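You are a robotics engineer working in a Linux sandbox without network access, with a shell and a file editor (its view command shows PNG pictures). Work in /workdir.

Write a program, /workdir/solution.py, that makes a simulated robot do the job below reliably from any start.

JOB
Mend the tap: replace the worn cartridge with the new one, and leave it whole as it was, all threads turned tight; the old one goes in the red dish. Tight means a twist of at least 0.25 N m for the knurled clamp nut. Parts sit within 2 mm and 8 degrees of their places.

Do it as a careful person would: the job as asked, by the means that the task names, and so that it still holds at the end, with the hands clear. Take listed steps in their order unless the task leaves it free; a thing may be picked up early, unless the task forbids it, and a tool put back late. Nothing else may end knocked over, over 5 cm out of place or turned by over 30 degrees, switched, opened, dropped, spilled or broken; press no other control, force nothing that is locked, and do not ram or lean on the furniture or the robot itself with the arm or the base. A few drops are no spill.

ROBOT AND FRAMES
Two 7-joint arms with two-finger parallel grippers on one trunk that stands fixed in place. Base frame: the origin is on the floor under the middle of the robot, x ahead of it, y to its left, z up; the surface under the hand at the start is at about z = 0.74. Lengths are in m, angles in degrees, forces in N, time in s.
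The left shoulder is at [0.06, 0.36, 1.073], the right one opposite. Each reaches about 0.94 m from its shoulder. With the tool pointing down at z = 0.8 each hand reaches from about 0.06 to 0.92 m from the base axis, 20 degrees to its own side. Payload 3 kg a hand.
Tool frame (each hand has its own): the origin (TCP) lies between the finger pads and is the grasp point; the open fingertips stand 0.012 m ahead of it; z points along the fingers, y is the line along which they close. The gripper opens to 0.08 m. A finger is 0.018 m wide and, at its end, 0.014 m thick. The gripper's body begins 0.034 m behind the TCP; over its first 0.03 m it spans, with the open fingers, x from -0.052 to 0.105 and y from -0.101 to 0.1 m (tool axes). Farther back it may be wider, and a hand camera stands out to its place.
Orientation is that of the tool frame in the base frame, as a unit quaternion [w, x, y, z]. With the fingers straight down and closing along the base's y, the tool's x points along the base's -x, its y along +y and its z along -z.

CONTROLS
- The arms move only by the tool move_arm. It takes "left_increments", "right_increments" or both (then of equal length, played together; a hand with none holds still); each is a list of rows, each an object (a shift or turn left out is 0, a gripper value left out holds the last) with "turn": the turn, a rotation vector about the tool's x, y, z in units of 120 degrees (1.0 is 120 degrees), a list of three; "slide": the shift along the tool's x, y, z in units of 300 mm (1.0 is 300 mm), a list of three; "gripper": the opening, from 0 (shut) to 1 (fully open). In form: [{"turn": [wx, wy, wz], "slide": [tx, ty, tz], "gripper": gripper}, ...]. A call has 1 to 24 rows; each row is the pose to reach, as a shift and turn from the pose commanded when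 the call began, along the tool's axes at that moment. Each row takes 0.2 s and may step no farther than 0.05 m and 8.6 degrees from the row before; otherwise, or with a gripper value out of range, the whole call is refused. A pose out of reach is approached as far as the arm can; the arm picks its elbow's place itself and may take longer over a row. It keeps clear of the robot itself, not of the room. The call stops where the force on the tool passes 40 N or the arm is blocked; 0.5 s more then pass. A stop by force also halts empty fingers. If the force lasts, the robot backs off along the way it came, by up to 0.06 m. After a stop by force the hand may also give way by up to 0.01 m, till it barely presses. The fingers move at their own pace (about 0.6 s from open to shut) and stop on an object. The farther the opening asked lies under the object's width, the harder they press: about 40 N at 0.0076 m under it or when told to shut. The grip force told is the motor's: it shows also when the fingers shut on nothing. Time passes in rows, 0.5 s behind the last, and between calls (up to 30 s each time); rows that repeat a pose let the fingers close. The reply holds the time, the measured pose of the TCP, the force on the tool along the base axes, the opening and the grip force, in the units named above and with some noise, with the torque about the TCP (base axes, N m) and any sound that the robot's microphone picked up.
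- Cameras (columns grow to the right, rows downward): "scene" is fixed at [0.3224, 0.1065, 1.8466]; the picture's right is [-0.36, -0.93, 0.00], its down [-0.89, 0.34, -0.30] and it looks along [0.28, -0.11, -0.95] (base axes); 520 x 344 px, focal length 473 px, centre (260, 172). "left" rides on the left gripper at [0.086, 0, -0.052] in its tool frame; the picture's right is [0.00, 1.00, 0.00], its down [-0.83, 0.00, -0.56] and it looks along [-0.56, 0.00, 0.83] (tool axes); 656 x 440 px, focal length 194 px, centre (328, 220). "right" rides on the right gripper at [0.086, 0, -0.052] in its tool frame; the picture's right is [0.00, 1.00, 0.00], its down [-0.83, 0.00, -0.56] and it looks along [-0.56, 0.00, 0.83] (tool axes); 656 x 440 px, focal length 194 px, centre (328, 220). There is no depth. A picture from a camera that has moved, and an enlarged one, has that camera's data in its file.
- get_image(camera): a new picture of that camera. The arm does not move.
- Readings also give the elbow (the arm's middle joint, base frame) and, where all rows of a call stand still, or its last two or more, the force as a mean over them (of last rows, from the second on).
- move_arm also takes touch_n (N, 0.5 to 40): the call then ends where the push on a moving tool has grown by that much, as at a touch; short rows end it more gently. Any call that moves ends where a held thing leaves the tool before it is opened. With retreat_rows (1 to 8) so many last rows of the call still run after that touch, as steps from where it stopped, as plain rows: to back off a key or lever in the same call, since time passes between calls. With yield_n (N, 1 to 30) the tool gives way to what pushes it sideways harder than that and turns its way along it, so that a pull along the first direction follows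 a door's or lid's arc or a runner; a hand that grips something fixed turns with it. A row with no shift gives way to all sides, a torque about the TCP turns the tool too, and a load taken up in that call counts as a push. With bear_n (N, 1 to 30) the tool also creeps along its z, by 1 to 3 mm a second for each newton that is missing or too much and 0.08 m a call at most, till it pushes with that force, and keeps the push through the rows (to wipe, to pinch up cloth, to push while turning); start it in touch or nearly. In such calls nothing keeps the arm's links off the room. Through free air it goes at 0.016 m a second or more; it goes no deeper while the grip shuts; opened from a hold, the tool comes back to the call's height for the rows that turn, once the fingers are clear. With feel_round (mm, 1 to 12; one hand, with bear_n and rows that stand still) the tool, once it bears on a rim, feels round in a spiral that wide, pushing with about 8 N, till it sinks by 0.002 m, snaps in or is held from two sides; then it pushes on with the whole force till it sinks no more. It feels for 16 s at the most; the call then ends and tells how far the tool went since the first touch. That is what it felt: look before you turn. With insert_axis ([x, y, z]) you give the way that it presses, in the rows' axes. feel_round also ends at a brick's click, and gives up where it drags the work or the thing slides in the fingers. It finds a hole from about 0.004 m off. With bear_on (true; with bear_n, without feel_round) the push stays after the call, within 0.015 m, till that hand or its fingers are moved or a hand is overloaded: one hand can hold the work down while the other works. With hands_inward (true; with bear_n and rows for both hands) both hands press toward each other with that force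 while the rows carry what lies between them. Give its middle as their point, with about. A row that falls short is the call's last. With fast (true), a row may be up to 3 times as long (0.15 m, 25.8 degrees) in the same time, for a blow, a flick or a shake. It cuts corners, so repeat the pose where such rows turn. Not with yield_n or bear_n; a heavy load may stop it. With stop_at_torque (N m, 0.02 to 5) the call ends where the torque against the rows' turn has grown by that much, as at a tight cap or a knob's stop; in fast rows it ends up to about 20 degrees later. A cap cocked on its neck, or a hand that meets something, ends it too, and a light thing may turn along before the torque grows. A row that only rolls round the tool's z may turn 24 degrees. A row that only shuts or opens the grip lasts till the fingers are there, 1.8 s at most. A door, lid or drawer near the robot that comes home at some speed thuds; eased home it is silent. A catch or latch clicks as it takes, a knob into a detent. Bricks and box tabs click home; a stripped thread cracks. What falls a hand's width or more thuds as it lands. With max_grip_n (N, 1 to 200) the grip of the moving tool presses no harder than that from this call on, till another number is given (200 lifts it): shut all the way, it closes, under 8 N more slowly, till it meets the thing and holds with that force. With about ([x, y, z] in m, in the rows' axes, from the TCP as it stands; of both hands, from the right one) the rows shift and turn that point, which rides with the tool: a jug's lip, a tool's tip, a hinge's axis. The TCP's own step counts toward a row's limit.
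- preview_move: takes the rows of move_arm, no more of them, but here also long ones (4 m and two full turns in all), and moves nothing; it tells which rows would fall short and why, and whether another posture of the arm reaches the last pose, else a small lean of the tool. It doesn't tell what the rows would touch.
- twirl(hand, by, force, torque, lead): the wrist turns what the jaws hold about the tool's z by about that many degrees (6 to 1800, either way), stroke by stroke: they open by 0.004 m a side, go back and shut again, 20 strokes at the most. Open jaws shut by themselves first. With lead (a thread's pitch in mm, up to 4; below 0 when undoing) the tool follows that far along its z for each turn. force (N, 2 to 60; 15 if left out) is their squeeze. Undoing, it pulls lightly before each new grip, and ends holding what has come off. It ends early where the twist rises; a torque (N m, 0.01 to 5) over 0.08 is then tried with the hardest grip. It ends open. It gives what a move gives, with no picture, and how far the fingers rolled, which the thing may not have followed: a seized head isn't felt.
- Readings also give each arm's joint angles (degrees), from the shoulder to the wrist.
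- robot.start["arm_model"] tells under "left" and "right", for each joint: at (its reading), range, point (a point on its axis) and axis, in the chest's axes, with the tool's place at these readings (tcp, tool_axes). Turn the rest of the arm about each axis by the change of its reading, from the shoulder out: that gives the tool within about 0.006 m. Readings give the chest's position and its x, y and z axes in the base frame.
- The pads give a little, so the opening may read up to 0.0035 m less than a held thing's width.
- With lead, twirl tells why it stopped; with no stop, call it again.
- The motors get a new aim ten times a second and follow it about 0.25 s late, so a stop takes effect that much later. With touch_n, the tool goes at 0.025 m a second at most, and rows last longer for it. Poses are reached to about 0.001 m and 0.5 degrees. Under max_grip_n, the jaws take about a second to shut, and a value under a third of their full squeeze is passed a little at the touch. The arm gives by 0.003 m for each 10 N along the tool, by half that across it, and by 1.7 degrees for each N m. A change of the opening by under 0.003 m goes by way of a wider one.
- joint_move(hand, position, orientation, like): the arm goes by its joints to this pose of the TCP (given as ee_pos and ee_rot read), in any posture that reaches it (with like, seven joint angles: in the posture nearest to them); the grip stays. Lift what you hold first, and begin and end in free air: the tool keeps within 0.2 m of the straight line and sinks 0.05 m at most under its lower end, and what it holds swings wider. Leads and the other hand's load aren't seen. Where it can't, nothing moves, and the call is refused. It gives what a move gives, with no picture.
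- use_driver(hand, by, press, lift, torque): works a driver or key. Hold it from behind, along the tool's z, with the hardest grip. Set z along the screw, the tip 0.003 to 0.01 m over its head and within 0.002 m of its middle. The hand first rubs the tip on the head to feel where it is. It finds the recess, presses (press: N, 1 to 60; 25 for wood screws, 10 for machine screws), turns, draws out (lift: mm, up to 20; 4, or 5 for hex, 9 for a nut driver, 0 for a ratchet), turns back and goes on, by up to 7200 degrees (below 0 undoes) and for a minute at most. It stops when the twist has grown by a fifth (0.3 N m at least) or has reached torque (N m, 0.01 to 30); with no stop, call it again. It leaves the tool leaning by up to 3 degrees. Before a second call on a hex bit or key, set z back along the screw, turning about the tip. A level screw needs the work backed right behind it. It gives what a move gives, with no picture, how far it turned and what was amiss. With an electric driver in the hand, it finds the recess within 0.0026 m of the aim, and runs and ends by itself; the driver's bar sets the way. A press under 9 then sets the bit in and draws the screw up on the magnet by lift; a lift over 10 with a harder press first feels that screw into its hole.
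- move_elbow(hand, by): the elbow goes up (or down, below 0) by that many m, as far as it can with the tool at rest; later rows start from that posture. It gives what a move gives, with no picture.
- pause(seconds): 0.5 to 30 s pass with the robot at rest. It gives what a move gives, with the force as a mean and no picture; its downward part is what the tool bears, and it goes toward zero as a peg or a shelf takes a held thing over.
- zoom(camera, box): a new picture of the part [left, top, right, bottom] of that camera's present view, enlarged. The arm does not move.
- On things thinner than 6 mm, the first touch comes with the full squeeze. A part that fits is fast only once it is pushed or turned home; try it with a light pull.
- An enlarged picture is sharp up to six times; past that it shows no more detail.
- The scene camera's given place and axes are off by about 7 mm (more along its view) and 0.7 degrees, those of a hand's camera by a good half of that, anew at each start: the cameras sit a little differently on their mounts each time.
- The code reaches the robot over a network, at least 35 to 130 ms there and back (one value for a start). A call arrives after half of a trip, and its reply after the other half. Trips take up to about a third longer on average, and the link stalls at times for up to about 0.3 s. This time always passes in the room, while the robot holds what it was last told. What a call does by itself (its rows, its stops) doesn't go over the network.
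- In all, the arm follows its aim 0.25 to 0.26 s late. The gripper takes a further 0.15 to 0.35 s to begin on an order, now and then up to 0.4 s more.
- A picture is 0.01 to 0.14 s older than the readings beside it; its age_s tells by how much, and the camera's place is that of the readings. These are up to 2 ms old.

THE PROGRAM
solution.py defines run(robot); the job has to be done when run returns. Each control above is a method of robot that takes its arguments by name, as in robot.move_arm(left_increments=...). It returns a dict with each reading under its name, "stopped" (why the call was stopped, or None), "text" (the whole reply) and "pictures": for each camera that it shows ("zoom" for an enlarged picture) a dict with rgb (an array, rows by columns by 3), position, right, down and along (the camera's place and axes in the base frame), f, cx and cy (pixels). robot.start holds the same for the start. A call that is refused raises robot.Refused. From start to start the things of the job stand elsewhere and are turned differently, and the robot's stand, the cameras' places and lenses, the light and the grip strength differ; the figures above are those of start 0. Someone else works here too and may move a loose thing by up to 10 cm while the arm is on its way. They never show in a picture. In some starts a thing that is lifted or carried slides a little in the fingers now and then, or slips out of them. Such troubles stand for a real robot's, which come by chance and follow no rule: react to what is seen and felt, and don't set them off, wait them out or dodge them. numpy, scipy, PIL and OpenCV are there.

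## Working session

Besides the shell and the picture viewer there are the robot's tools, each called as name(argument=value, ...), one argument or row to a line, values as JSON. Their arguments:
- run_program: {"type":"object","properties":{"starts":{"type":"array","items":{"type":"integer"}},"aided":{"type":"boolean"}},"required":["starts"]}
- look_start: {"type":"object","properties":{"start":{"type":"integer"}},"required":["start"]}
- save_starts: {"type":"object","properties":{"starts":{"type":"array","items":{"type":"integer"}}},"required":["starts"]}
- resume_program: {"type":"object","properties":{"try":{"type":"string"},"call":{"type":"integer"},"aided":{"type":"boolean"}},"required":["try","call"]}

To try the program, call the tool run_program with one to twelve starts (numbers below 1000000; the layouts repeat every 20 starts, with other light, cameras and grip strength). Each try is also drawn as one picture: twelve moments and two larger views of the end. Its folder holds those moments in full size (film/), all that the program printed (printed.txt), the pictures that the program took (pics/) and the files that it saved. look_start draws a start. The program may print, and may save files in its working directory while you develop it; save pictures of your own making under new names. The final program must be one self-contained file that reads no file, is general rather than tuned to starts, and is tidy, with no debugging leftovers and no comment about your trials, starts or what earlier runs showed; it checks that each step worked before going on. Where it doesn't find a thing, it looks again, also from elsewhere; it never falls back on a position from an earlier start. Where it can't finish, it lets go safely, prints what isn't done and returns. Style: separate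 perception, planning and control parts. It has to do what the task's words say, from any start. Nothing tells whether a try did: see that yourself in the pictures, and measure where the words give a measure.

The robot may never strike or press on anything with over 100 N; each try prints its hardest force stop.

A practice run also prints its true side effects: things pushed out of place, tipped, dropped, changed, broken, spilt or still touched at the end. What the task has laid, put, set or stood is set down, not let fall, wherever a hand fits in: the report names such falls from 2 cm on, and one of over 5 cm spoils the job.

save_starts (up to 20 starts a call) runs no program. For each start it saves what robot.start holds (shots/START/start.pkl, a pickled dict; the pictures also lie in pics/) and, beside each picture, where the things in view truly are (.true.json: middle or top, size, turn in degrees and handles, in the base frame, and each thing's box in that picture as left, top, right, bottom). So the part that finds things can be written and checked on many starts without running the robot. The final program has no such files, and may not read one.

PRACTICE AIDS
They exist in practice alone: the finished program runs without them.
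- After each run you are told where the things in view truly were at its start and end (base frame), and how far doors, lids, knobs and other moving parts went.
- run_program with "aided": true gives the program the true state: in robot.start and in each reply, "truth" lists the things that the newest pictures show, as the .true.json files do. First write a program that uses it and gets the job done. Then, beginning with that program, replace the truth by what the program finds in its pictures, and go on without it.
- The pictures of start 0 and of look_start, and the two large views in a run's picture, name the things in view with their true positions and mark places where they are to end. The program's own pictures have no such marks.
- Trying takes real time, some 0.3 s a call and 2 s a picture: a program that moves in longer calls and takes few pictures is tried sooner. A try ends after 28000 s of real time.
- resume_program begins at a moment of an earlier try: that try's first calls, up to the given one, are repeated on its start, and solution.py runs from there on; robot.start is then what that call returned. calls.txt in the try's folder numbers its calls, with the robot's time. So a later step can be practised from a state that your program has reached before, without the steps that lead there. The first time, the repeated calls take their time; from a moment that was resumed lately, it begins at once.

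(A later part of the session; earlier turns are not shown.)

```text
truly, at the end (base frame, m): mixer tap middle [0.574, -0.134, 0.798], turned -108.0 degrees; new cartridge middle [0.583, -0.108, 0.856], turned 72.0 degrees; chrome dome cover middle [0.583, -0.108, 0.859], turned -109.0 degrees; tap lever middle [0.571, -0.141, 0.892], turned -109.0 degrees; worn cartridge middle [0.616, -0.324, 0.78], turned -120.0 degrees; mixer scrap top [0.617, -0.324, 0.744], turned -98.0 degrees
nd lever s=0.13 p=[ 0.643  -0.377   0.7652] yaw=159.9 tilt=90.0  err [114.4 141.7   3.1] tyaw -141.0 ttilt 0 (3.2s)
   #196 fit_around lever s=0.18 p=[ 0.6488 -0.3113  0.7652] yaw=161.1 tilt=90.0  err [131.4 238.7   3.1] tyaw -141.0 ttilt 0 (4.1s)
   #197 fit_around lever s=0.43 p=[ 0.5176 -0.5014  0.7403] yaw=-140.9 tilt=0.0  err [ 0.2  0.1 -0.7] tyaw -141.0 ttilt 0 (4.4s)
   #199 fit_again lever s=0.45 p=[ 0.5172 -0.502   0.7403] yaw=-141.0 tilt=0.0  err [-0.3 -0.4 -0.7] tyaw -141.0 ttilt 0 (0.8s)
      #201 t=532 play ['touch_n'] p=[0.5171, -0.5019, 0.7557] F=[0.2, 0.2, 0.0] Tz=-0.01 w=0.0722 g=0.1   
   #202 fit_again lever s=0.43 p=[ 0.5165 -0.5022  0.7403] yaw=-140.8 tilt=0.0  err [-0.9 -0.7 -0.7] tyaw -141.0 ttilt 0 (0.7s)
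      #203 t=534 set_fingers [] p=[0.5171, -0.5019, 0.7558] F=[-0.3, 0.1, -1.0] Tz=0.01 w=0.0416 g=28.2   
      #204 t=536 play ['touch_n'] p=[0.5174, -0.503, 0.7762] F=[0.3, -0.1, -1.4] Tz=0.0 w=0.0416 g=28.0   
#205 t=538 seat [] right
   #207 fit_again tap s=0.33 p=[ 0.5832 -0.1037  0.7403] yaw=-108.9 tilt=0.0  err [0.4 5.7 0.8] tyaw -108.0 ttilt 0 (0.7s)
   #209 fit_held lever s=0.37 p=[ 0.5832 -0.1     0.9044] yaw=-109.0 tilt=0.6 change [-3.  -0.   1.4] [ 0.1 -0.7 -0. ] hold [-2.3 -0.  16.8] err [ 1.   1.6 -1.9] tyaw -110.0 ttilt 0 (0.3s)
   #211 fit_held lever s=0.38 p=[ 0.5829 -0.1033  0.906 ] yaw=-109.0 tilt=0.1 change [ 0.  -0.1  0. ] [ 0.1  0.  -0. ] hold [-2.3 -0.1 16.8] err [ 0.9  1.5 -2. ] tyaw -110.0 ttilt 1 (0.3s)
      #212 t=548 play ['touch_n'] p=[0.5828, -0.1058, 0.9086] F=[-0.6, 0.1, -1.5] Tz=0.05 w=0.0416 g=28.1  stopped in row 7 (right hand): the force on the tool changed by as much as was asked; the commanded pose now l 
      #213 t=552 play ['bear_n', 'feel_round'] p=[0.5825, -0.1089, 0.8899] F=[1.2, 0.4, -0.6] Tz=0.03 w=0.0416 g=28.1 snap stopped in row 3 (right hand): it sank and bears again, or is held from two sides; the commanded pose is now t 
      #214 t=553 set_fingers [] p=[0.5825, -0.1089, 0.8899] F=[-1.1, -0.1, -1.4] Tz=0.0 w=0.0717 g=0.1   
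   #215 fit_on_tap lever s=0.26 p=[ 0.5837 -0.1043  0.8719] yaw=-109.3 tilt=0.1 gap [ 0.5 -0.6 -2.4] err [ 1.5  4.6 -3. ] tyaw -109.0 ttilt 0 (0.3s)
#216 t=555 finish [] right
   #218 fit_again worn cartridge s=0.44 p=[ 0.616  -0.324   0.7443] yaw=-120.3 tilt=0.0  err [-0.   0.   0.6] tyaw -120.0 ttilt 0 (0.5s)
   #219 fit_again red dish s=0.29 p=[ 0.6167 -0.3241  0.7403] yaw=81.7 tilt=0.0  err [-0.3 -0.1  0.3] tyaw -98.0 ttilt 0 (0.4s)
The tap is mended.

start 5: the program ran to its end; ended at 695 s after 234 calls; force stops 0; side effects: none; picture: runs/029_start5/film.png
truly, at the start (base frame, m): mixer tap middle [0.464, -0.036, 0.798], turned -42.0 degrees; new cartridge middle [0.47, 0.427, 0.777], turned -142.0 degrees; chrome dome cover middle [0.443, -0.017, 0.859], turned -42.0 degrees; tap lever middle [0.469, -0.04, 0.892], turned -42.0 degrees; mixer scrap top [0.484, -0.218, 0.744], turned -94.0 degrees; grey parts tray middle [0.502, 0.237, 0.746], turned -65.0 degrees; red dish middle [0.484, -0.218, 0.751], turned -94.0 degrees
truly, at the end (base frame, m): mixer tap middle [0.463, -0.036, 0.798], turned -41.0 degrees; new cartridge middle [0.442, -0.018, 0.856], turned 139.0 degrees; chrome dome cover middle [0.443, -0.017, 0.859], turned -120.0 degrees; tap lever middle [0.469, -0.04, 0.892], turned -41.0 degrees; worn cartridge middle [0.485, -0.217, 0.78], turned -120.0 degrees; mixer scrap top [0.484, -0.218, 0.744], turned -94.0 degrees
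493, -0.3605, 0.7575] F=[-0.7, 0.0, 0.4] Tz=0.02 w=0.072 g=0.0   
   #208 fit_again lever s=0.45 p=[ 0.4494 -0.3601  0.7398] yaw=-140.0 tilt=0.0  err [ 0.4  1.  -1.1] tyaw -140.0 ttilt 0 (0.6s)
      #209 t=624 set_fingers [] p=[0.4492, -0.3605, 0.7574] F=[0.1, 0.2, -0.6] Tz=-0.01 w=0.0416 g=31.2   
      #210 t=626 play ['touch_n'] p=[0.4482, -0.3603, 0.777] F=[0.0, 0.5, -1.1] Tz=-0.03 w=0.0416 g=31.6   
#211 t=629 seat [] right
   #213 fit_again tap s=0.22 p=[ 0.4406 -0.0044  0.7398] yaw=-41.3 tilt=0.0  err [-2.  13.8  0.3] tyaw -41.0 ttilt 0 (0.6s)
   #215 fit_held lever s=0.37 p=[ 0.4412 -0.0048  0.9037] yaw=-41.1 tilt=2.6 change [0.5 0.4 0.3] [ 0.2 -2.6  0. ] hold [ 0.1  0.4 17.9] err [-0.7  0.2  0.2] tyaw -41.0 ttilt 3 (0.3s)
   #217 fit_held lever s=0.37 p=[ 0.4409 -0.0045  0.9053] yaw=-41.2 tilt=0.1 change [ 0.  0. -0.] [ 0.  0. -0.] hold [ 0.1  0.4 17.9] err [-0.5  0.  -0.7] tyaw -41.0 ttilt 1 (0.3s)
      #218 t=640 play ['touch_n'] p=[0.441, -0.0029, 0.9115] F=[1.0, 0.1, -0.1] Tz=0.0 w=0.0416 g=31.5  stopped in row 6 (right hand): the force on the tool changed by as much as was asked; the commanded pose now l 
      #219 t=657 play ['bear_n', 'feel_round'] p=[0.4412, -0.0001, 0.9113] F=[-2.9, -2.1, 8.0] Tz=-0.04 w=0.0416 g=32.4   
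      #220 t=674 play ['bear_n', 'feel_round'] p=[0.4405, 0.0031, 0.9112] F=[-2.9, -0.3, 6.2] Tz=0.01 w=0.0416 g=31.5   
#220 t=674 seat [] right
   #223 fit_again tap s=0.46 p=[ 0.4426 -0.0176  0.7398] yaw=-40.8 tilt=0.0  err [0.  0.7 0.3] tyaw -41.0 ttilt 0 (0.4s)
   #225 fit_held lever s=0.35 p=[ 0.443  -0.0179  0.9046] yaw=-40.6 tilt=0.1 change [ 0.  0. -0.] [-0.1 -0.  -0.1] hold [ 0.1  0.5 17.9] err [-0.1 -0.1 -0.4] tyaw -41.0 ttilt 0 (0.3s)
      #226 t=682 play ['touch_n'] p=[0.4418, -0.0168, 0.8923] F=[-1.4, 0.1, -2.6] Tz=0.01 w=0.0416 g=31.8 snap stopped in row 12 (right hand): the force on the tool changed by as much as was asked; the commanded pose now  
      #227 t=684 set_fingers [] p=[0.4423, -0.0175, 0.8935] F=[0.6, -0.1, -0.5] Tz=0.01 w=0.0715 g=0.0   
   #228 fit_on_tap lever s=0.34 p=[ 0.4425 -0.018   0.8749] yaw=-40.7 tilt=0.6 gap [-0.1 -0.4  1. ] err [-0.9 -0.1  0.2] tyaw -41.0 ttilt 0 (0.2s)
#230 t=687 finish [] right
   #232 fit_again worn cartridge s=0.43 p=[ 0.485  -0.2171  0.7438] yaw=-119.9 tilt=0.0  err [ 0.  -0.1  0.1] tyaw -120.0 ttilt 0 (0.5s)
   #233 fit_again red dish s=0.33 p=[ 0.484  -0.2177  0.7398] yaw=-3.8 tilt=0.0  err [ 0.   0.3 -0.2] tyaw -94.0 ttilt 0 (0.4s)
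The tap is mended.

start 6: the program ran to its end; ended at 561 s after 203 calls; force stops 0; side effects: none; picture: runs/029_start6/film.png
truly, at the start (base frame, m): mixer tap middle [0.606, -0.14, 0.798], turned -90.0 degrees; new cartridge middle [0.727, 0.149, 0.78], turned 143.0 degrees; chrome dome cover middle [0.606, -0.112, 0.859], turned -90.0 degrees; tap lever middle [0.606, -0.146, 0.892], turned -90.0 degrees; mixer scrap top [0.729, -0.359, 0.744], turned -97.0 degrees; grey parts tray middle [0.659, 0.109, 0.746], turned -107.0 degrees
truly, at the end (base frame, m): mixer tap middle [0.606, -0.14, 0.798], turned -90.0 degrees; new cartridge middle [0.606, -0.113, 0.856], turned 91.0 degrees; chrome dome cover middle [0.607, -0.112, 0.859], turned -104.0 degrees; tap lever middle [0.606, -0.146, 0.892], turned -90.0 degrees; worn cartridge middle [0.73, -0.359, 0.78], turned -140.0 degrees; mixer scrap top [0.729, -0.359, 0.744], turned -97.0 degrees
 0.7398] yaw=-90.0 tilt=0.0  err [0.1 1.1 0.3] tyaw -90.0 ttilt 0 (0.4s)
   #177 fit_held dome cover s=0.32 p=[ 0.6072 -0.1124  0.9021] yaw=-104.8 tilt=0.4 change [ 0.  -0.1  0.1] [ 0.1 -0.   0. ] hold [-0.1 -0.2 14.7] err [ 0.2 -0.4  0. ] tyaw -104.0 ttilt 0 (0.2s)
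      #178 t=519 play ['touch_n'] p=[0.6065, -0.1125, 0.8614] F=[0.0, -0.7, -0.2] Tz=0.05 w=0.0555 g=32.5  stopped in row 20 (right hand): the force on the tool changed by as much as was asked; the commanded pose now  
      #179 t=520 set_fingers [] p=[0.6065, -0.1124, 0.8614] F=[1.1, 0.7, -0.1] Tz=-0.02 w=0.0803 g=0.1   
   #180 fit_on_tap dome cover s=0.33 p=[ 0.6069 -0.1114  0.8462] yaw=-90.0 tilt=0.1 gap [ 0.8  0.5 -0.6] err [-0.1  0.6  0.1] tyaw -104.0 ttilt 0 (0.2s)
#181 t=523 fit ['lever'] right
#181 t=523 pick ['lever'] right
   #183 fit_again lever s=0.46 p=[ 0.6002 -0.4697  0.7398] yaw=-140.4 tilt=0.0  err [-0.  -0.5 -1.2] tyaw -140.0 ttilt 0 (0.6s)
      #186 t=533 play ['touch_n'] p=[0.5999, -0.4692, 0.7558] F=[-0.3, 0.0, 0.1] Tz=0.01 w=0.072 g=0.0   
   #187 fit_again lever s=0.43 p=[ 0.6    -0.4694  0.7398] yaw=-140.2 tilt=0.0  err [-0.1 -0.1 -1.2] tyaw -140.0 ttilt 0 (0.5s)
      #188 t=535 set_fingers [] p=[0.5999, -0.4692, 0.7559] F=[1.0, -0.1, -0.2] Tz=-0.03 w=0.0416 g=32.0   
      #189 t=537 play ['touch_n'] p=[0.6004, -0.47, 0.7773] F=[0.9, 0.1, -1.0] Tz=0.05 w=0.0416 g=31.7   
#190 t=540 seat [] right
   #192 fit_again tap s=0.51 p=[ 0.6062 -0.1121  0.7398] yaw=-89.9 tilt=0.0  err [0.2 0.9 0.3] tyaw -90.0 ttilt 0 (0.6s)
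   #194 fit_held lever s=0.38 p=[ 0.6062 -0.1119  0.9053] yaw=-89.4 tilt=0.0 change [ 0.  -0.1  0.1] [-0.1 -0.  -0.3] hold [ 0.  -0.  16.1] err [ 0.6  0.1 -0.7] tyaw -90.0 ttilt 0 (0.3s)
      #195 t=549 play ['touch_n'] p=[0.606, -0.1125, 0.89] F=[2.0, 0.4, -3.1] Tz=0.01 w=0.0416 g=31.3 snap stopped in row 13 (right hand): the force on the tool changed by as much as was asked; the commanded pose now  
      #196 t=550 set_fingers [] p=[0.6062, -0.1124, 0.8912] F=[-0.3, -0.1, 0.1] Tz=0.01 w=0.0718 g=0.0   
   #197 fit_on_tap lever s=0.40 p=[ 0.6063 -0.1123  0.874 ] yaw=-90.0 tilt=0.2 gap [ 0.1 -0.3  0.2] err [ 0.4 -0.3 -0.9] tyaw -90.0 ttilt 0 (0.2s)
#198 t=552 finish [] right
   #200 fit_again worn cartridge s=0.43 p=[ 0.7297 -0.359   0.7438] yaw=-140.2 tilt=0.0  err [-0.3  0.   0. ] tyaw -140.0 ttilt 0 (0.5s)
   #201 fit_again red dish s=0.32 p=[ 0.7291 -0.3592  0.7398] yaw=83.0 tilt=0.0  err [ 0.1 -0.2 -0.2] tyaw -97.0 ttilt 0 (0.4s)
The tap is mended.

start 7: the program ran to its end; ended at 759 s after 327 calls; force stops 0; side effects: none; picture: runs/029_start7/film.png
truly, at the start (base frame, m): mixer tap middle [0.575, -0.013, 0.798], turned -62.0 degrees; new cartridge middle [0.514, 0.362, 0.777], turned -127.0 degrees; chrome dome cover middle [0.562, 0.012, 0.859], turned -62.0 degrees; tap lever middle [0.578, -0.019, 0.892], turned -62.0 degrees; mixer scrap top [0.674, -0.252, 0.744], turned -60.0 degrees; red dish middle [0.674, -0.252, 0.751], turned -60.0 degrees; grey parts tray middle [0.659, 0.312, 0.746], turned -93.0 degrees
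truly, at the end (base frame, m): mixer tap middle [0.575, -0.013, 0.798], turned -62.0 degrees; new cartridge middle [0.514, 0.362, 0.777], turned -127.0 degrees; chrome dome cover middle [0.562, 0.011, 0.859], turned -63.0 degrees; tap lever middle [0.578, -0.019, 0.892], turned -63.0 degrees; mixer scrap top [0.674, -0.252, 0.744], turned -60.0 degrees; red dish middle [0.674, -0.252, 0.751], turned -60.0 degrees; paddle wheel middle [0.875, -0.395, 0.769], turned -100.0 degrees; tap leaflet middle [0.907, -0.007, 0.873], turned -90.0 degrees
err [  50.4 -254.6  -94.8] tyaw -62.0 ttilt 0 (1.9s)
   #314 fit_around worn cartridge s=0.18 p=[ 0.6285 -0.0739  0.7752] yaw=117.7 tilt=90.0  err [ 98.6 -68.1 -80.8] tyaw -62.0 ttilt 0 (1.8s)
   #318 fit_around worn cartridge s=0.09 p=[ 0.67   -0.2082  0.7612] yaw=116.8 tilt=90.0  err [ 140.4 -202.8  -94.8] tyaw -62.0 ttilt 0 (1.8s)
   #319 fit_around worn cartridge s=0.30 p=[ 0.6384 -0.0699  0.7752] yaw=-151.0 tilt=90.0  err [ 58.8 -49.2 -80.8] tyaw -62.0 ttilt 0 (1.7s)
   #320 fit_around worn cartridge s=0.13 p=[ 0.7163 -0.2407  0.7612] yaw=29.9 tilt=90.0  err [ 172.3 -283.1  -94.8] tyaw -62.0 ttilt 0 (1.7s)
   #321 fit_around worn cartridge s=0.15 p=[ 0.6433 -0.2828  0.7612] yaw=30.2 tilt=90.0  err [  99.5 -325.2  -94.8] tyaw -62.0 ttilt 0 (1.9s)
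   #322 fit_around worn cartridge s=0.09 p=[ 0.6267 -0.2539  0.7612] yaw=-150.4 tilt=90.0  err [  46.8 -233.3  -94.8] tyaw -62.0 ttilt 0 (1.8s)
   #323 fit_around worn cartridge s=0.09 p=[ 0.8558 -0.3779  0.7572] yaw=20.9 tilt=90.0  err [ 306.8 -422.8  -98.8] tyaw -62.0 ttilt 0 (1.7s)
   #326 fit_again worn cartridge s=0.04 p=[ 0.6306 -0.0703  0.7752] yaw=-151.7 tilt=90.0  err [ 51.4 -49.4 -80.8] tyaw -62.0 ttilt 0 (0.5s)
Trying to check the work and clear the hands: the worn cartridge is not where it was.
#326 t=754 finish [] right
Traceback (most recent call last):
  File "solution.py", line 1380, in run
    try: _run(robot)
         ~~~~^^^^^^^
  File "solution.py", line 1318, in run
    step()
    ~~~~^^
  File "solution.py", line 1372, in g
    print(f"#{_N[0]} t={self.link.readings['t']:.0f} {name}",[x.name for x in a if isinstance(x,Thing)],self.hand.side); return f(self,*a,**k)
                                                                                                                                ~^^^^^^^^^^^^^
  File "solution.py", line 1293, in finish
    self.inspect(WORN)
    ~~~~~~~~~~~~^^^^^^
  File "solution.py", line 1060, in inspect
    seen = scene.fit_again(self.closeup(thing, scene.pose(thing)), thing, self.hand.load())
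                           ~~~~~~~~~~~~^^^^^^^^^^^^^^^^^^^^^^^^^^
  File "solution.py", line 1055, in closeup
    return self.hand.look(apply(pose, thing.model.middle), 0.8 * np.linalg.norm(thing.model.size) + margin)
                          ~~~~~^^^^^^^^^^^^^^^^^^^^^^^^^^
  File "solution.py", line 53, in apply
    return np.asarray(points) @ pose[:3, :3].T + pose[:3, 3]
                                ~~~~^^^^^^^^
TypeError: 'NoneType' object is not subscriptable

start 8: the program ran to its end; ended at 138 s after 93 calls; force stops 0; side effects: none; picture: runs/029_start8/film.png
truly, at the start (base frame, m): mixer tap middle [0.597, -0.147, 0.798], turned -132.0 degrees; new cartridge middle [0.741, 0.006, 0.777], turned 69.0 degrees; chrome dome cover middle [0.615, -0.127, 0.859], turned -132.0 degrees; tap lever middle [0.592, -0.152, 0.892], turned -132.0 degrees; mixer scrap top [0.575, -0.34, 0.744], turned -81.0 degrees; grey parts tray middle [0.629, 0.194, 0.746], turned -125.0 degrees; red dish middle [0.575, -0.34, 0.751], turned -81.0 degrees; tap leaflet middle [0.899, 0.012, 0.873], turned -84.0 degrees
truly, at the end (base frame, m): mixer tap middle [0.597, -0.147, 0.798], turned -132.0 degrees; new cartridge middle [0.741, 0.006, 0.777], turned 69.0 degrees; chrome dome cover middle [0.615, -0.127, 0.859], turned -131.0 degrees; knurled clamp nut middle [0.615, -0.127, 0.855], turned -132.0 degrees; tap lever middle [0.703, -0.33, 0.758], turned -120.0 degrees; worn cartridge middle [0.615, -0.127, 0.856], turned -132.0 degrees; mixer scrap top [0.575, -0.34, 0.744], turned -81.0 degrees; red dish middle [0.575, -0.34, 0.751], turned -81.0 degrees
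 0.  17.5] err [-0.2 -0.  -0.7] tyaw -120.0 ttilt 0 (0.3s)
      #76 t=111 play ['touch_n'] p=[0.7208, -0.2997, 0.7654] F=[1.2, 0.2, -1.4] Tz=-0.04 w=0.0419 g=23.4   
      #77 t=113 play ['touch_n'] p=[0.72, -0.3003, 0.7579] F=[0.9, -0.1, -0.4] Tz=0.0 w=0.0419 g=23.7  stopped in row 6 (right hand): the force on the tool changed by as much as was asked; the commanded pose now l 
      #78 t=114 set_fingers [] p=[0.72, -0.3003, 0.7579] F=[0.5, 0.4, 0.5] Tz=0.01 w=0.0718 g=0.0   
   #80 fit_again lever s=0.45 p=[ 0.7194 -0.3008  0.7404] yaw=-120.3 tilt=0.0  err [-0.8 -0.2 -0.6] tyaw -120.0 ttilt 0 (0.8s)
#80 t=117 pick ['dome cover'] right
   #82 fit_again tap s=0.49 p=[ 0.615  -0.1271  0.7404] yaw=-132.2 tilt=0.0  err [-0.1 -0.1  0.9] tyaw -132.0 ttilt 0 (0.4s)
      #84 t=125 play ['touch_n'] p=[0.615, -0.1261, 0.8628] F=[0.1, 0.4, 0.3] Tz=0.01 w=0.0799 g=0.1   
   #85 fit_again dome cover s=0.27 p=[ 0.6157 -0.1264  0.8474] yaw=-132.2 tilt=0.0  err [0.7 0.6 1.3] tyaw -132.0 ttilt 0 (0.3s)
      #86 t=126 set_fingers [] p=[0.6152, -0.1263, 0.8629] F=[0.9, -0.8, 0.4] Tz=0.0 w=0.055 g=24.6   
      #87 t=129 play ['touch_n'] p=[0.6142, -0.1271, 0.8942] F=[0.4, 1.0, -0.6] Tz=0.0 w=0.0459 g=0.0  stopped in row 10 (right hand): the held thing left the tool; the commanded pose is now the measured one 
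      #88 t=130 set_fingers [] p=[0.6143, -0.127, 0.8941] F=[-0.3, 0.4, -1.0] Tz=-0.01 w=0.0798 g=0.1   
Trying to take the dome cover off: it slipped out of the fingers.
#88 t=130 pick ['dome cover'] right
   #92 fit_around dome cover s=0.42 p=[ 0.5901 -0.1047  0.7864] yaw=82.5 tilt=90.0  err [-12.1  20.6 -72.6] tyaw -131.0 ttilt 0 (1.4s)
Trying to take the dome cover off: no hand can get hold of the dome cover.
#92 t=134 pick ['dome cover'] right
Trying to take the dome cover off: no hand can get hold of the dome cover.
#92 t=134 pick ['dome cover'] right
Trying to take the dome cover off: no hand can get hold of the dome cover.
#92 t=134 pick ['dome cover'] right
Trying to take the dome cover off: no hand can get hold of the dome cover.
#92 t=134 pick ['dome cover'] right
Trying to take the dome cover off: no hand can get hold of the dome cover.
#92 t=134 pick ['dome cover'] right
Trying to take the dome cover off: no hand can get hold of the dome cover.
Not done: take the dome cover off; take the clamp nut off; put the worn cartridge in the red dish; fit the new cartridge; fit the clamp nut; fit the dome cover; fit the lever; check the work and clear the hands.

start 9: the program ran to its end; ended at 331 s after 132 calls; force stops 0; side effects: mixer cartridge is still touched; picture: runs/029_start9/film.png
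truly, at the start (base frame, m): mixer tap middle [0.672, -0.099, 0.798], turned -97.0 degrees; new cartridge middle [0.651, 0.265, 0.78], turned -104.0 degrees; chrome dome cover middle [0.675, -0.071, 0.859], turned -97.0 degrees; tap lever middle [0.671, -0.105, 0.892], turned -97.0 degrees; mixer scrap top [0.573, -0.304, 0.744], turned -78.0 degrees; red dish middle [0.573, -0.304, 0.751], turned -78.0 degrees; grey parts tray middle [0.636, 0.223, 0.746], turned -94.0 degrees
truly, at the end (base frame, m): mixer tap middle [0.672, -0.099, 0.798], turned -97.0 degrees; new cartridge middle [0.603, 0.325, 0.957], turned -36.0 degrees; chrome dome cover middle [0.55, 0.02, 0.752], turned -84.0 degrees; knurled clamp nut middle [0.731, -0.34, 0.747], turned -120.0 degrees; tap lever middle [0.613, -0.463, 0.758], turned -140.0 degrees; worn cartridge middle [0.574, -0.304, 0.78], turned -120.0 degrees; mixer scrap top [0.573, -0.304, 0.744], turned -78.0 degrees; grey parts tray middle [0.636, 0.223, 0.746], turned -94.0 degrees
artridge'] right
#113 t=295 pick ['new cartridge'] right
   #115 fit_again new cartridge s=0.43 p=[0.6506 0.2648 0.744 ] yaw=75.4 tilt=0.0  err [-0.4 -0.2  0.3] tyaw -104.0 ttilt 0 (0.5s)
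      #117 t=306 play ['touch_n'] p=[0.6507, 0.2653, 0.7958] F=[-0.1, 0.9, 0.2] Tz=0.0 w=0.054 g=0.1   
   #118 fit_again new cartridge s=0.38 p=[0.6509 0.2646 0.744 ] yaw=75.8 tilt=0.0  err [-0.1 -0.4  0.3] tyaw -104.0 ttilt 0 (0.4s)
      #119 t=308 set_fingers [] p=[0.6507, 0.2653, 0.7958] F=[-0.3, 0.4, -0.2] Tz=0.01 w=0.0237 g=38.8   
      #120 t=310 play ['touch_n'] p=[0.6508, 0.2653, 0.8162] F=[-0.4, -1.1, -0.3] Tz=-0.02 w=0.0237 g=38.8   
#121 t=313 seat [] left
Trying to fit the new cartridge: the left arm did not get to its goal.
#123 t=318 fit ['new cartridge'] left
#123 t=318 seat [] left
Trying to fit the new cartridge: the left arm did not get to its goal.
#124 t=319 fit ['new cartridge'] left
#124 t=319 seat [] left
Trying to fit the new cartridge: the left arm did not get to its goal.
#125 t=320 fit ['new cartridge'] left
#125 t=320 seat [] left
Trying to fit the new cartridge: the left arm did not get to its goal.
#126 t=321 fit ['new cartridge'] left
#126 t=321 seat [] left
Trying to fit the new cartridge: the left arm did not get to its goal.
#127 t=322 fit ['new cartridge'] left
#127 t=322 seat [] left
Trying to fit the new cartridge: the left arm did not get to its goal.
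#128 t=322 fit ['new cartridge'] left
#128 t=322 seat [] left
Trying to fit the new cartridge: the left arm did not get to its goal.
#129 t=323 park [] left
      #130 t=327 play [] p=[0.6125, 0.3391, 0.9647] F=[-1.0, -0.1, -0.6] Tz=0.02 w=0.0231 g=36.8  stopped in row 10 (left hand): the arm was blocked (forearm on something outside); the commanded pose is now t 
While letting go: the left arm did not get to its goal.
#130 t=327 park [] left
      #131 t=329 play [] p=[0.6102, 0.3369, 0.9666] F=[-0.9, 0.0, 0.2] Tz=-0.03 w=0.0231 g=36.4  stopped in row 2 (left hand): the arm was blocked (forearm on something outside); the commanded pose is now th 
While letting go: the left arm did not get to its goal.
      #132 t=331 play [] p=[0.6027, 0.3254, 0.9726] F=[0.3, -0.2, -0.7] Tz=-0.02 w=0.0231 g=36.7  stopped in row 2 (left hand): the arm was blocked (forearm on something outside); the commanded pose is now th 
While letting go: the left arm did not get to its goal.
Not done: fit the new cartridge; fit the clamp nut; fit the dome cover; fit the lever; check the work and clear the hands.

start 10: the program ran to its end; ended at 528 s after 185 calls; force stops 0; side effects: none; picture: runs/029_start10/film.png
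truly, at the start (base frame, m): mixer tap middle [0.705, -0.114, 0.798], turned -113.0 degrees; new cartridge middle [0.656, 0.114, 0.78], turned -119.0 degrees; chrome dome cover middle [0.716, -0.089, 0.859], turned -113.0 degrees; tap lever middle [0.702, -0.121, 0.892], turned -113.0 degrees; mixer scrap top [0.618, -0.316, 0.744], turned -109.0 degrees; grey parts tray middle [0.648, 0.194, 0.746], turned -119.0 degrees; tap leaflet middle [0.957, 0.036, 0.873], turned -78.0 degrees; red dish middle [0.618, -0.316, 0.751], turned -109.0 degrees
truly, at the end (base frame, m): mixer tap middle [0.705, -0.114, 0.798], turned -113.0 degrees; new cartridge middle [0.715, -0.089, 0.856], turned -113.0 degrees; chrome dome cover middle [0.716, -0.089, 0.859], turned -113.0 degrees; knurled clamp nut middle [0.716, -0.089, 0.855], turned 52.0 degrees; tap lever middle [0.574, -0.493, 0.758], turned -140.0 degrees; worn cartridge middle [0.617, -0.316, 0.78], turned -140.0 degrees; mixer scrap top [0.618, -0.316, 0.744], turned -109.0 degrees
aw -113.0 ttilt 0 (0.2s)
   #171 fit_held dome cover s=0.32 p=[ 0.7154 -0.089   0.9023] yaw=-113.0 tilt=0.4 change [0. 0. 0.] [-0.1 -0.   0. ] hold [ 1.6  0.1 14.1] err [0.4 0.1 0.2] tyaw -113.0 ttilt 0 (0.2s)
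      #172 t=509 play ['touch_n'] p=[0.7165, -0.0874, 0.8612] F=[0.0, -0.2, 0.6] Tz=0.0 w=0.0551 g=34.7  stopped in row 20 (right hand): the force on the tool changed by as much as was asked; the commanded pose now  
      #173 t=510 set_fingers [] p=[0.7165, -0.0874, 0.8612] F=[-0.2, -0.5, -0.3] Tz=0.0 w=0.0799 g=0.0   
   #174 fit_on_tap dome cover s=0.14 p=[ 0.7161 -0.0877  0.8443] yaw=-113.0 tilt=0.8 gap [ 0.8  0.9 -2. ] err [-0.1  1.4 -1.7] tyaw -113.0 ttilt 0 (0.2s)
Trying to fit the dome cover: it is not seen on its seat.
#174 t=510 fit ['dome cover'] right
#174 t=510 pick ['dome cover'] right
   #178 fit_around dome cover s=0.30 p=[ 0.7332 -0.0505  0.7853] yaw=152.2 tilt=90.0  err [ 23.3  50.  -73.7] tyaw -113.0 ttilt 0 (1.3s)
   #179 fit_around dome cover s=0.27 p=[ 0.7103 -0.1266  0.7853] yaw=-109.4 tilt=90.0  err [-17.9 -33.3 -73.7] tyaw -113.0 ttilt 0 (1.3s)
   #180 fit_around dome cover s=0.22 p=[ 0.6942 -0.1666  0.7853] yaw=69.2 tilt=90.0  err [ -9.7 -82.2 -73.7] tyaw -113.0 ttilt 0 (1.4s)
   #181 fit_around dome cover s=0.11 p=[0.6527 0.07   0.7713] yaw=60.8 tilt=90.0  err [-52.  152.7 -87.7] tyaw -113.0 ttilt 0 (2.1s)
   #182 fit_around dome cover s=0.24 p=[ 0.7257 -0.0384  0.7832] yaw=0.5 tilt=180.0  err [  9.7  50.6 -88.8] tyaw -113.0 ttilt 0 (1.7s)
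   #183 fit_around dome cover s=0.17 p=[ 0.7502 -0.0854  0.7853] yaw=59.4 tilt=90.0  err [ 45.3  -3.  -73.7] tyaw -113.0 ttilt 0 (1.6s)
Trying to fit the dome cover: no hand can get hold of the dome cover.
#183 t=514 fit ['dome cover'] right
#183 t=514 pick ['dome cover'] right
Trying to fit the dome cover: no hand can get hold of the dome cover.
#183 t=514 fit ['dome cover'] right
#183 t=514 pick ['dome cover'] right
Trying to fit the dome cover: no hand can get hold of the dome cover.
#183 t=514 fit ['dome cover'] right
#183 t=514 pick ['dome cover'] right
Trying to fit the dome cover: no hand can get hold of the dome cover.
#183 t=514 fit ['dome cover'] right
#183 t=514 pick ['dome cover'] right
Trying to fit the dome cover: no hand can get hold of the dome cover.
#183 t=514 fit ['dome cover'] right
#183 t=514 pick ['dome cover'] right
Trying to fit the dome cover: no hand can get hold of the dome cover.
Not done: fit the dome cover; fit the lever; check the work and clear the hands.

start 11: the program ran to its end; ended at 601 s after 244 calls; force stops 0; side effects: none; picture: runs/029_start11/film.png
truly, at the start (base frame, m): mixer tap middle [0.605, 0.035, 0.798], turned -141.0 degrees; new cartridge middle [0.482, 0.315, 0.777], turned -162.0 degrees; chrome dome cover middle [0.627, 0.052, 0.859], turned -141.0 degrees; tap lever middle [0.6, 0.031, 0.892], turned -141.0 degrees; mixer scrap top [0.694, -0.194, 0.744], turned -68.0 degrees; grey parts tray middle [0.655, 0.343, 0.746], turned -71.0 degrees; red dish middle [0.694, -0.194, 0.751], turned -68.0 degrees
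truly, at the end (base frame, m): mixer tap middle [0.605, 0.035, 0.798], turned -141.0 degrees; chrome dome cover middle [0.626, 0.052, 0.859], turned -140.0 degrees; tap lever middle [0.6, 0.031, 0.892], turned -141.0 degrees; worn cartridge middle [0.695, -0.198, 0.78], turned 60.0 degrees; mixer scrap top [0.694, -0.194, 0.744], turned -68.0 degrees
.6991 -0.2075  0.7404] yaw=21.5 tilt=0.0  err [  5.1 -13.5   0.4] tyaw -68.0 ttilt 0 (0.5s)
   #215 fit_around red dish s=0.35 p=[ 0.6935 -0.1933  0.7404] yaw=21.6 tilt=0.0  err [-0.5  0.7  0.4] tyaw -68.0 ttilt 0 (0.5s)
   #216 fit_around red dish s=0.15 p=[ 0.6696 -0.2029  0.7404] yaw=21.6 tilt=0.0  err [-24.4  -8.9   0.4] tyaw -68.0 ttilt 0 (0.6s)
   #217 fit_around red dish s=0.35 p=[ 0.6934 -0.1933  0.7404] yaw=21.6 tilt=0.0  err [-0.6  0.7  0.4] tyaw -68.0 ttilt 0 (0.9s)
#217 t=543 pick ['worn cartridge'] left
   #220 fit_again worn cartridge s=0.41 p=[ 0.696  -0.197   0.7444] yaw=60.2 tilt=0.0  err [-0.   0.   0.6] tyaw -120.0 ttilt 0 (0.6s)
      #223 t=565 play ['touch_n'] p=[0.6959, -0.1975, 0.7963] F=[-0.4, 0.0, -0.6] Tz=-0.02 w=0.0539 g=0.1   
   #224 fit_again worn cartridge s=0.42 p=[ 0.6957 -0.1973  0.7444] yaw=-119.8 tilt=0.0  err [-0.3 -0.3  0.6] tyaw -120.0 ttilt 0 (0.5s)
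      #225 t=570 play ['touch_n'] p=[0.6962, -0.1981, 0.7959] F=[0.0, -0.7, 0.5] Tz=0.0 w=0.0539 g=0.2   
      #226 t=572 play ['touch_n'] p=[0.6955, -0.1979, 0.7965] F=[0.6, -0.3, -0.2] Tz=-0.01 w=0.0539 g=0.0   
      #227 t=573 set_fingers [] p=[0.6955, -0.1979, 0.7965] F=[0.9, 0.7, -0.4] Tz=0.01 w=0.0237 g=33.0   
      #228 t=576 play ['touch_n'] p=[0.6962, -0.1977, 0.8164] F=[-0.1, 0.1, -0.7] Tz=-0.01 w=0.0237 g=33.4   
   #232 fit_again red dish s=0.34 p=[ 0.6952 -0.1979  0.7404] yaw=21.9 tilt=0.0  err [ 1.2 -3.9  0.4] tyaw -68.0 ttilt 0 (0.3s)
   #235 fit_held worn cartridge s=0.40 p=[ 0.6956 -0.1981  0.7643] yaw=60.3 tilt=0.1 change [ 0.  -0.1 -0.3] [-0.1  0.  -0.1] hold [ 0.7 -0.2 51.9] err [-0.4 -0.2  0.6] tyaw 60.0 ttilt 0 (0.2s)
   #236 fit_again red dish s=0.34 p=[ 0.6935 -0.1945  0.7404] yaw=22.0 tilt=0.0  err [-0.5 -0.5  0.4] tyaw -68.0 ttilt 0 (0.4s)
      #237 t=591 play ['touch_n'] p=[0.6952, -0.1969, 0.8042] F=[-0.7, -0.7, -0.6] Tz=-0.01 w=0.0237 g=33.1   
      #238 t=592 play ['touch_n'] p=[0.6953, -0.1981, 0.7966] F=[-0.7, -0.4, 0.0] Tz=-0.04 w=0.0237 g=33.4  stopped in row 6 (right hand): the force on the tool changed by as much as was asked; the commanded pose now l 
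      #239 t=593 set_fingers [] p=[0.6961, -0.1975, 0.7965] F=[-0.5, -0.2, 0.5] Tz=0.0 w=0.0538 g=0.1   
   #241 fit_again worn cartridge s=0.44 p=[ 0.6953 -0.1988  0.7444] yaw=59.8 tilt=0.0  err [ 0.3 -0.8  0.6] tyaw 60.0 ttilt 0 (0.5s)
   #242 fit_again red dish s=0.34 p=[ 0.6938 -0.1946  0.7404] yaw=21.9 tilt=0.0  err [-0.2 -0.6  0.4] tyaw -68.0 ttilt 0 (0.4s)
The tap is mended.

start 12: the program ran to its end; ended at 589 s after 251 calls; force stops 0; side effects: none; picture: runs/029_start12/film.png
truly, at the start (base frame, m): mixer tap middle [0.509, -0.031, 0.798], turned -66.0 degrees; new cartridge middle [0.559, 0.183, 0.78], turned 81.0 degrees; chrome dome cover middle [0.498, -0.006, 0.859], turned -66.0 degrees; tap lever middle [0.512, -0.037, 0.892], turned -66.0 degrees; mixer scrap top [0.575, -0.221, 0.744], turned -84.0 degrees; red dish middle [0.575, -0.221, 0.751], turned -84.0 degrees; grey parts tray middle [0.519, 0.271, 0.746], turned -68.0 degrees; tap leaflet middle [0.835, -0.065, 0.873], turned -76.0 degrees; paddle wheel middle [0.775, -0.395, 0.769], turned -100.0 degrees
truly, at the end (base frame, m): mixer tap middle [0.509, -0.031, 0.798], turned -66.0 degrees; new cartridge middle [0.498, -0.006, 0.856], turned 114.0 degrees; chrome dome cover middle [0.499, -0.006, 0.859], turned -63.0 degrees; tap lever middle [0.512, -0.037, 0.892], turned -67.0 degrees; worn cartridge middle [0.575, -0.222, 0.78], turned -120.0 degrees; mixer scrap top [0.575, -0.221, 0.744], turned -84.0 degrees
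[ 0.4979 -0.0061  0.7399] yaw=-66.3 tilt=0.0  err [-0.2  0.2  0.4] tyaw -66.0 ttilt 0 (0.3s)
   #224 fit_held dome cover s=0.27 p=[ 0.4983 -0.0061  0.8992] yaw=-66.2 tilt=0.4 change [0.  0.2 3.8] [ 0.4 -0.   0. ] hold [ 0.5  0.2 18.7] err [-0.8 -0.1  0.2] tyaw -63.0 ttilt 0 (0.2s)
      #225 t=545 play ['touch_n'] p=[0.4988, -0.0056, 0.8654] F=[0.5, 0.4, 0.2] Tz=-0.02 w=0.0545 g=28.3  stopped in row 20 (right hand): the force on the tool changed by as much as was asked; the commanded pose now  
      #226 t=546 set_fingers [] p=[0.4988, -0.0056, 0.8654] F=[0.5, 0.5, -0.1] Tz=0.01 w=0.0795 g=0.1   
   #227 fit_on_tap dome cover s=0.27 p=[ 0.4986 -0.005   0.846 ] yaw=-66.3 tilt=0.4 gap [ 0.7  1.  -0.9] err [-0.5  1.  -0. ] tyaw -63.0 ttilt 0 (0.2s)
#228 t=549 fit ['lever'] right
#228 t=549 pick ['lever'] right
   #231 fit_again lever s=0.41 p=[0.68   0.3211 0.7399] yaw=-39.8 tilt=0.0  err [ 0.1  0.3 -1.1] tyaw -40.0 ttilt 0 (0.6s)
      #234 t=562 play ['touch_n'] p=[0.6793, 0.3206, 0.7563] F=[1.5, -0.3, 0.3] Tz=-0.03 w=0.0719 g=0.0   
   #235 fit_again lever s=0.44 p=[0.6797 0.3208 0.7399] yaw=-39.9 tilt=0.0  err [-0.2  0.  -1.1] tyaw -40.0 ttilt 0 (0.6s)
      #236 t=564 set_fingers [] p=[0.6793, 0.3204, 0.7566] F=[-0.5, -1.2, 0.2] Tz=0.0 w=0.0417 g=28.2   
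      #237 t=566 play ['touch_n'] p=[0.68, 0.3209, 0.7771] F=[-0.6, 0.1, -2.2] Tz=0.02 w=0.0417 g=28.3   
#238 t=568 seat [] left
   #240 fit_again tap s=0.52 p=[ 0.4986 -0.0054  0.7399] yaw=-66.4 tilt=0.0  err [0.4 0.9 0.4] tyaw -66.0 ttilt 0 (0.4s)
   #242 fit_held lever s=0.32 p=[ 0.4984 -0.0057  0.905 ] yaw=-66.0 tilt=0.2 change [ 0.  -0.2  0.3] [ 0.3  0.  -0.4] hold [-0.1 -0.2 16.8] err [-0.7  0.3 -1. ] tyaw -66.0 ttilt 0 (0.3s)
      #243 t=577 play ['touch_n'] p=[0.4984, -0.0054, 0.8911] F=[-0.1, 0.4, -2.7] Tz=-0.01 w=0.0417 g=28.0 snap stopped in row 13 (left hand): the force on the tool changed by as much as was asked; the commanded pose now l 
      #244 t=578 set_fingers [] p=[0.4994, -0.0057, 0.8923] F=[-0.1, -0.7, 0.7] Tz=-0.01 w=0.0719 g=0.1   
   #245 fit_on_tap lever s=0.34 p=[ 0.4984 -0.006   0.8743] yaw=-66.5 tilt=0.1 gap [-0.2 -0.7  0.5] err [-0.  -0.2 -0.6] tyaw -67.0 ttilt 0 (0.3s)
#246 t=580 finish [] left
   #248 fit_again worn cartridge s=0.42 p=[ 0.5753 -0.2215  0.7439] yaw=-119.9 tilt=0.0  err [0.3 0.5 0.1] tyaw -120.0 ttilt 0 (0.6s)
   #249 fit_again red dish s=0.25 p=[ 0.5756 -0.2217  0.7399] yaw=6.4 tilt=0.0  err [ 0.6 -0.7 -0.1] tyaw -84.0 ttilt 0 (0.4s)
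The tap is mended.
```

```bash
cd /workdir; for s in 1 2 3 4 5 6 7 8 9 10 11 12; do echo "== $s"; grep -E "^Trying|^Not|^While|calibrate" runs/029_start$s/printed.txt | cut -c1-130 | uniq -c; done
```

```text
== 1
      1    calibrate s=0.47 mount [-0.92  5.96  2.1   0.21 -0.05  0.4 ] tap [ 0.5155 -0.1206  0.7396] -48.76
      1    calibrate s=0.50 mount [ 7.23  1.86 -6.48  0.02 -0.45 -0.04] tap [ 0.5155 -0.1206  0.7397] -48.91
      2 Trying to take the lever off: the left arm did not get to its goal.
      4 Trying to put the worn cartridge in the red dish: the red dish is not where it was.
      3 Trying to fit the clamp nut: the left arm did not get to its goal.
      1 Trying to fit the clamp nut: it does not get tight.
      1 Trying to fit the lever: the lever is not where it was.
      2 Trying to fit the lever: it does not go onto its seat.
== 2
      1    calibrate s=0.47 mount [ 3.37  0.77 -1.35  0.06  0.11  0.3 ] tap [0.6957 0.0173 0.7397] -58.21
      1    calibrate s=0.48 mount [ 1.36  3.01 -4.54  0.16  0.01 -0.3 ] tap [0.6958 0.0172 0.7392] -58.02
      7 Trying to put the worn cartridge in the red dish: the red dish is not where it was.
== 3
      1    calibrate s=0.50 mount [-2.41 -1.54  5.05  0.12 -0.24 -0.26] tap [ 0.6218 -0.0144  0.7399] -129.64
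      1    calibrate s=0.48 mount [ 4.03  1.89 -1.98  0.42 -0.32 -0.26] tap [ 0.6219 -0.0142  0.7397] -129.72
      3 Trying to put the worn cartridge in the red dish: the red dish is not where it was.
      7 Trying to fit the lever: the tap is not where it was.
== 4
      1    calibrate s=0.50 mount [-0.62  2.68  1.82  0.02 -0.1   0.24] tap [ 0.5824 -0.1083  0.7395] -108.1
      1    calibrate s=0.47 mount [-1.65 -1.59 -6.24 -0.04  0.35  0.17] tap [ 0.5825 -0.1082  0.7403] -107.99
      1 Trying to take the lever off: the left arm did not get to its goal.
      1 Trying to put the worn cartridge in the red dish: the red dish is not where it was.
      1 Trying to fit the lever: the lever is not where it was.
== 5
      1    calibrate s=0.49 mount [-0.85  0.77 -2.14 -0.2  -0.02 -0.27] tap [ 0.443  -0.0174  0.7405] -41.5
      1    calibrate s=0.48 mount [-4.86 -2.78  1.91  0.13 -0.12  0.03] tap [ 0.4428 -0.0173  0.7398] -41.45
      1 Trying to fit the dome cover: the dome cover is not where it was.
== 6
      1    calibrate s=0.48 mount [ 2.25  0.58 -3.56  0.13  0.06 -0.03] tap [ 0.6062 -0.1123  0.7394] -90.02
      1    calibrate s=0.49 mount [-3.26 -4.61  1.85  0.24  0.07  0.09] tap [ 0.6062 -0.1121  0.7398] -90.14
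      1 Trying to take the lever off: the left arm did not get to its goal.
== 7
      1    calibrate s=0.51 mount [ 3.43  1.56 -5.84  0.39 -0.24 -0.3 ] tap [0.5619 0.0117 0.7397] -62.42
      1    calibrate s=0.51 mount [-3.94 -1.67 -0.43 -0.11  0.23 -0.01] tap [0.5618 0.0115 0.7397] -62.37
      5 Trying to fit the new cartridge: the new cartridge is not where it was.
      3 Trying to check the work and clear the hands: the right arm did not get to its goal.
      1 Trying to check the work and clear the hands: the worn cartridge is not where it was.
== 8
      1    calibrate s=0.50 mount [ 3.34 -5.73 -8.02 -0.4   0.03 -0.31] tap [ 0.6153 -0.1269  0.74  ] -132.16
      1    calibrate s=0.46 mount [ 2.59 -1.32 -3.92 -0.23  0.02 -0.39] tap [ 0.6151 -0.127   0.7404] -132.06
      1 Trying to take the dome cover off: it slipped out of the fingers.
      6 Trying to take the dome cover off: no hand can get hold of the dome cover.
      1 Not done: take the dome cover off; take the clamp nut off; put the worn cartridge in the red dish; fit the new cartridge; fit the 
== 9
      1    calibrate s=0.51 mount [-2.85  3.88 -3.7  -0.11  0.   -0.29] tap [ 0.675  -0.0718  0.74  ] -96.9
      1    calibrate s=0.46 mount [ 0.97 -0.59 -2.37  0.08  0.04 -0.47] tap [ 0.6751 -0.0716  0.74  ] -96.97
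      7 Trying to fit the new cartridge: the left arm did not get to its goal.
      3 While letting go: the left arm did not get to its goal.
      1 Not done: fit the new cartridge; fit the clamp nut; fit the dome cover; fit the lever; check the work and clear the hands.
== 10
      1    calibrate s=0.49 mount [ 2.25 -2.66 -4.34  0.05 -0.19  0.25] tap [ 0.7155 -0.0892  0.74  ] -113.1
      1    calibrate s=0.49 mount [ 4.27  4.04 -7.13  0.03 -0.42 -0.25] tap [ 0.7157 -0.0891  0.7393] -113.21
      1 Trying to fit the dome cover: it is not seen on its seat.
      6 Trying to fit the dome cover: no hand can get hold of the dome cover.
      1 Not done: fit the dome cover; fit the lever; check the work and clear the hands.
== 11
      1    calibrate s=0.48 mount [-1.84 -0.04 -3.46 -0.13  0.07 -0.44] tap [0.6265 0.0521 0.74  ] -141.02
      1    calibrate s=0.50 mount [-4.12  1.51  0.51 -0.51 -0.04 -0.09] tap [0.6266 0.0521 0.7404] -141.29
== 12
      1    calibrate s=0.46 mount [ 4.54 -3.98 -4.78 -0.41  0.11 -0.14] tap [ 0.4982 -0.0056  0.739 ] -66.24
      1    calibrate s=0.49 mount [-1.17 -1.8  -1.57  0.01  0.25 -0.09] tap [ 0.4981 -0.0054  0.7399] -66.39
      1 Trying to take the dome cover off: it did not come to rest where the table is.
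      1 Trying to fit the clamp nut: the clamp nut is not where it was.
```

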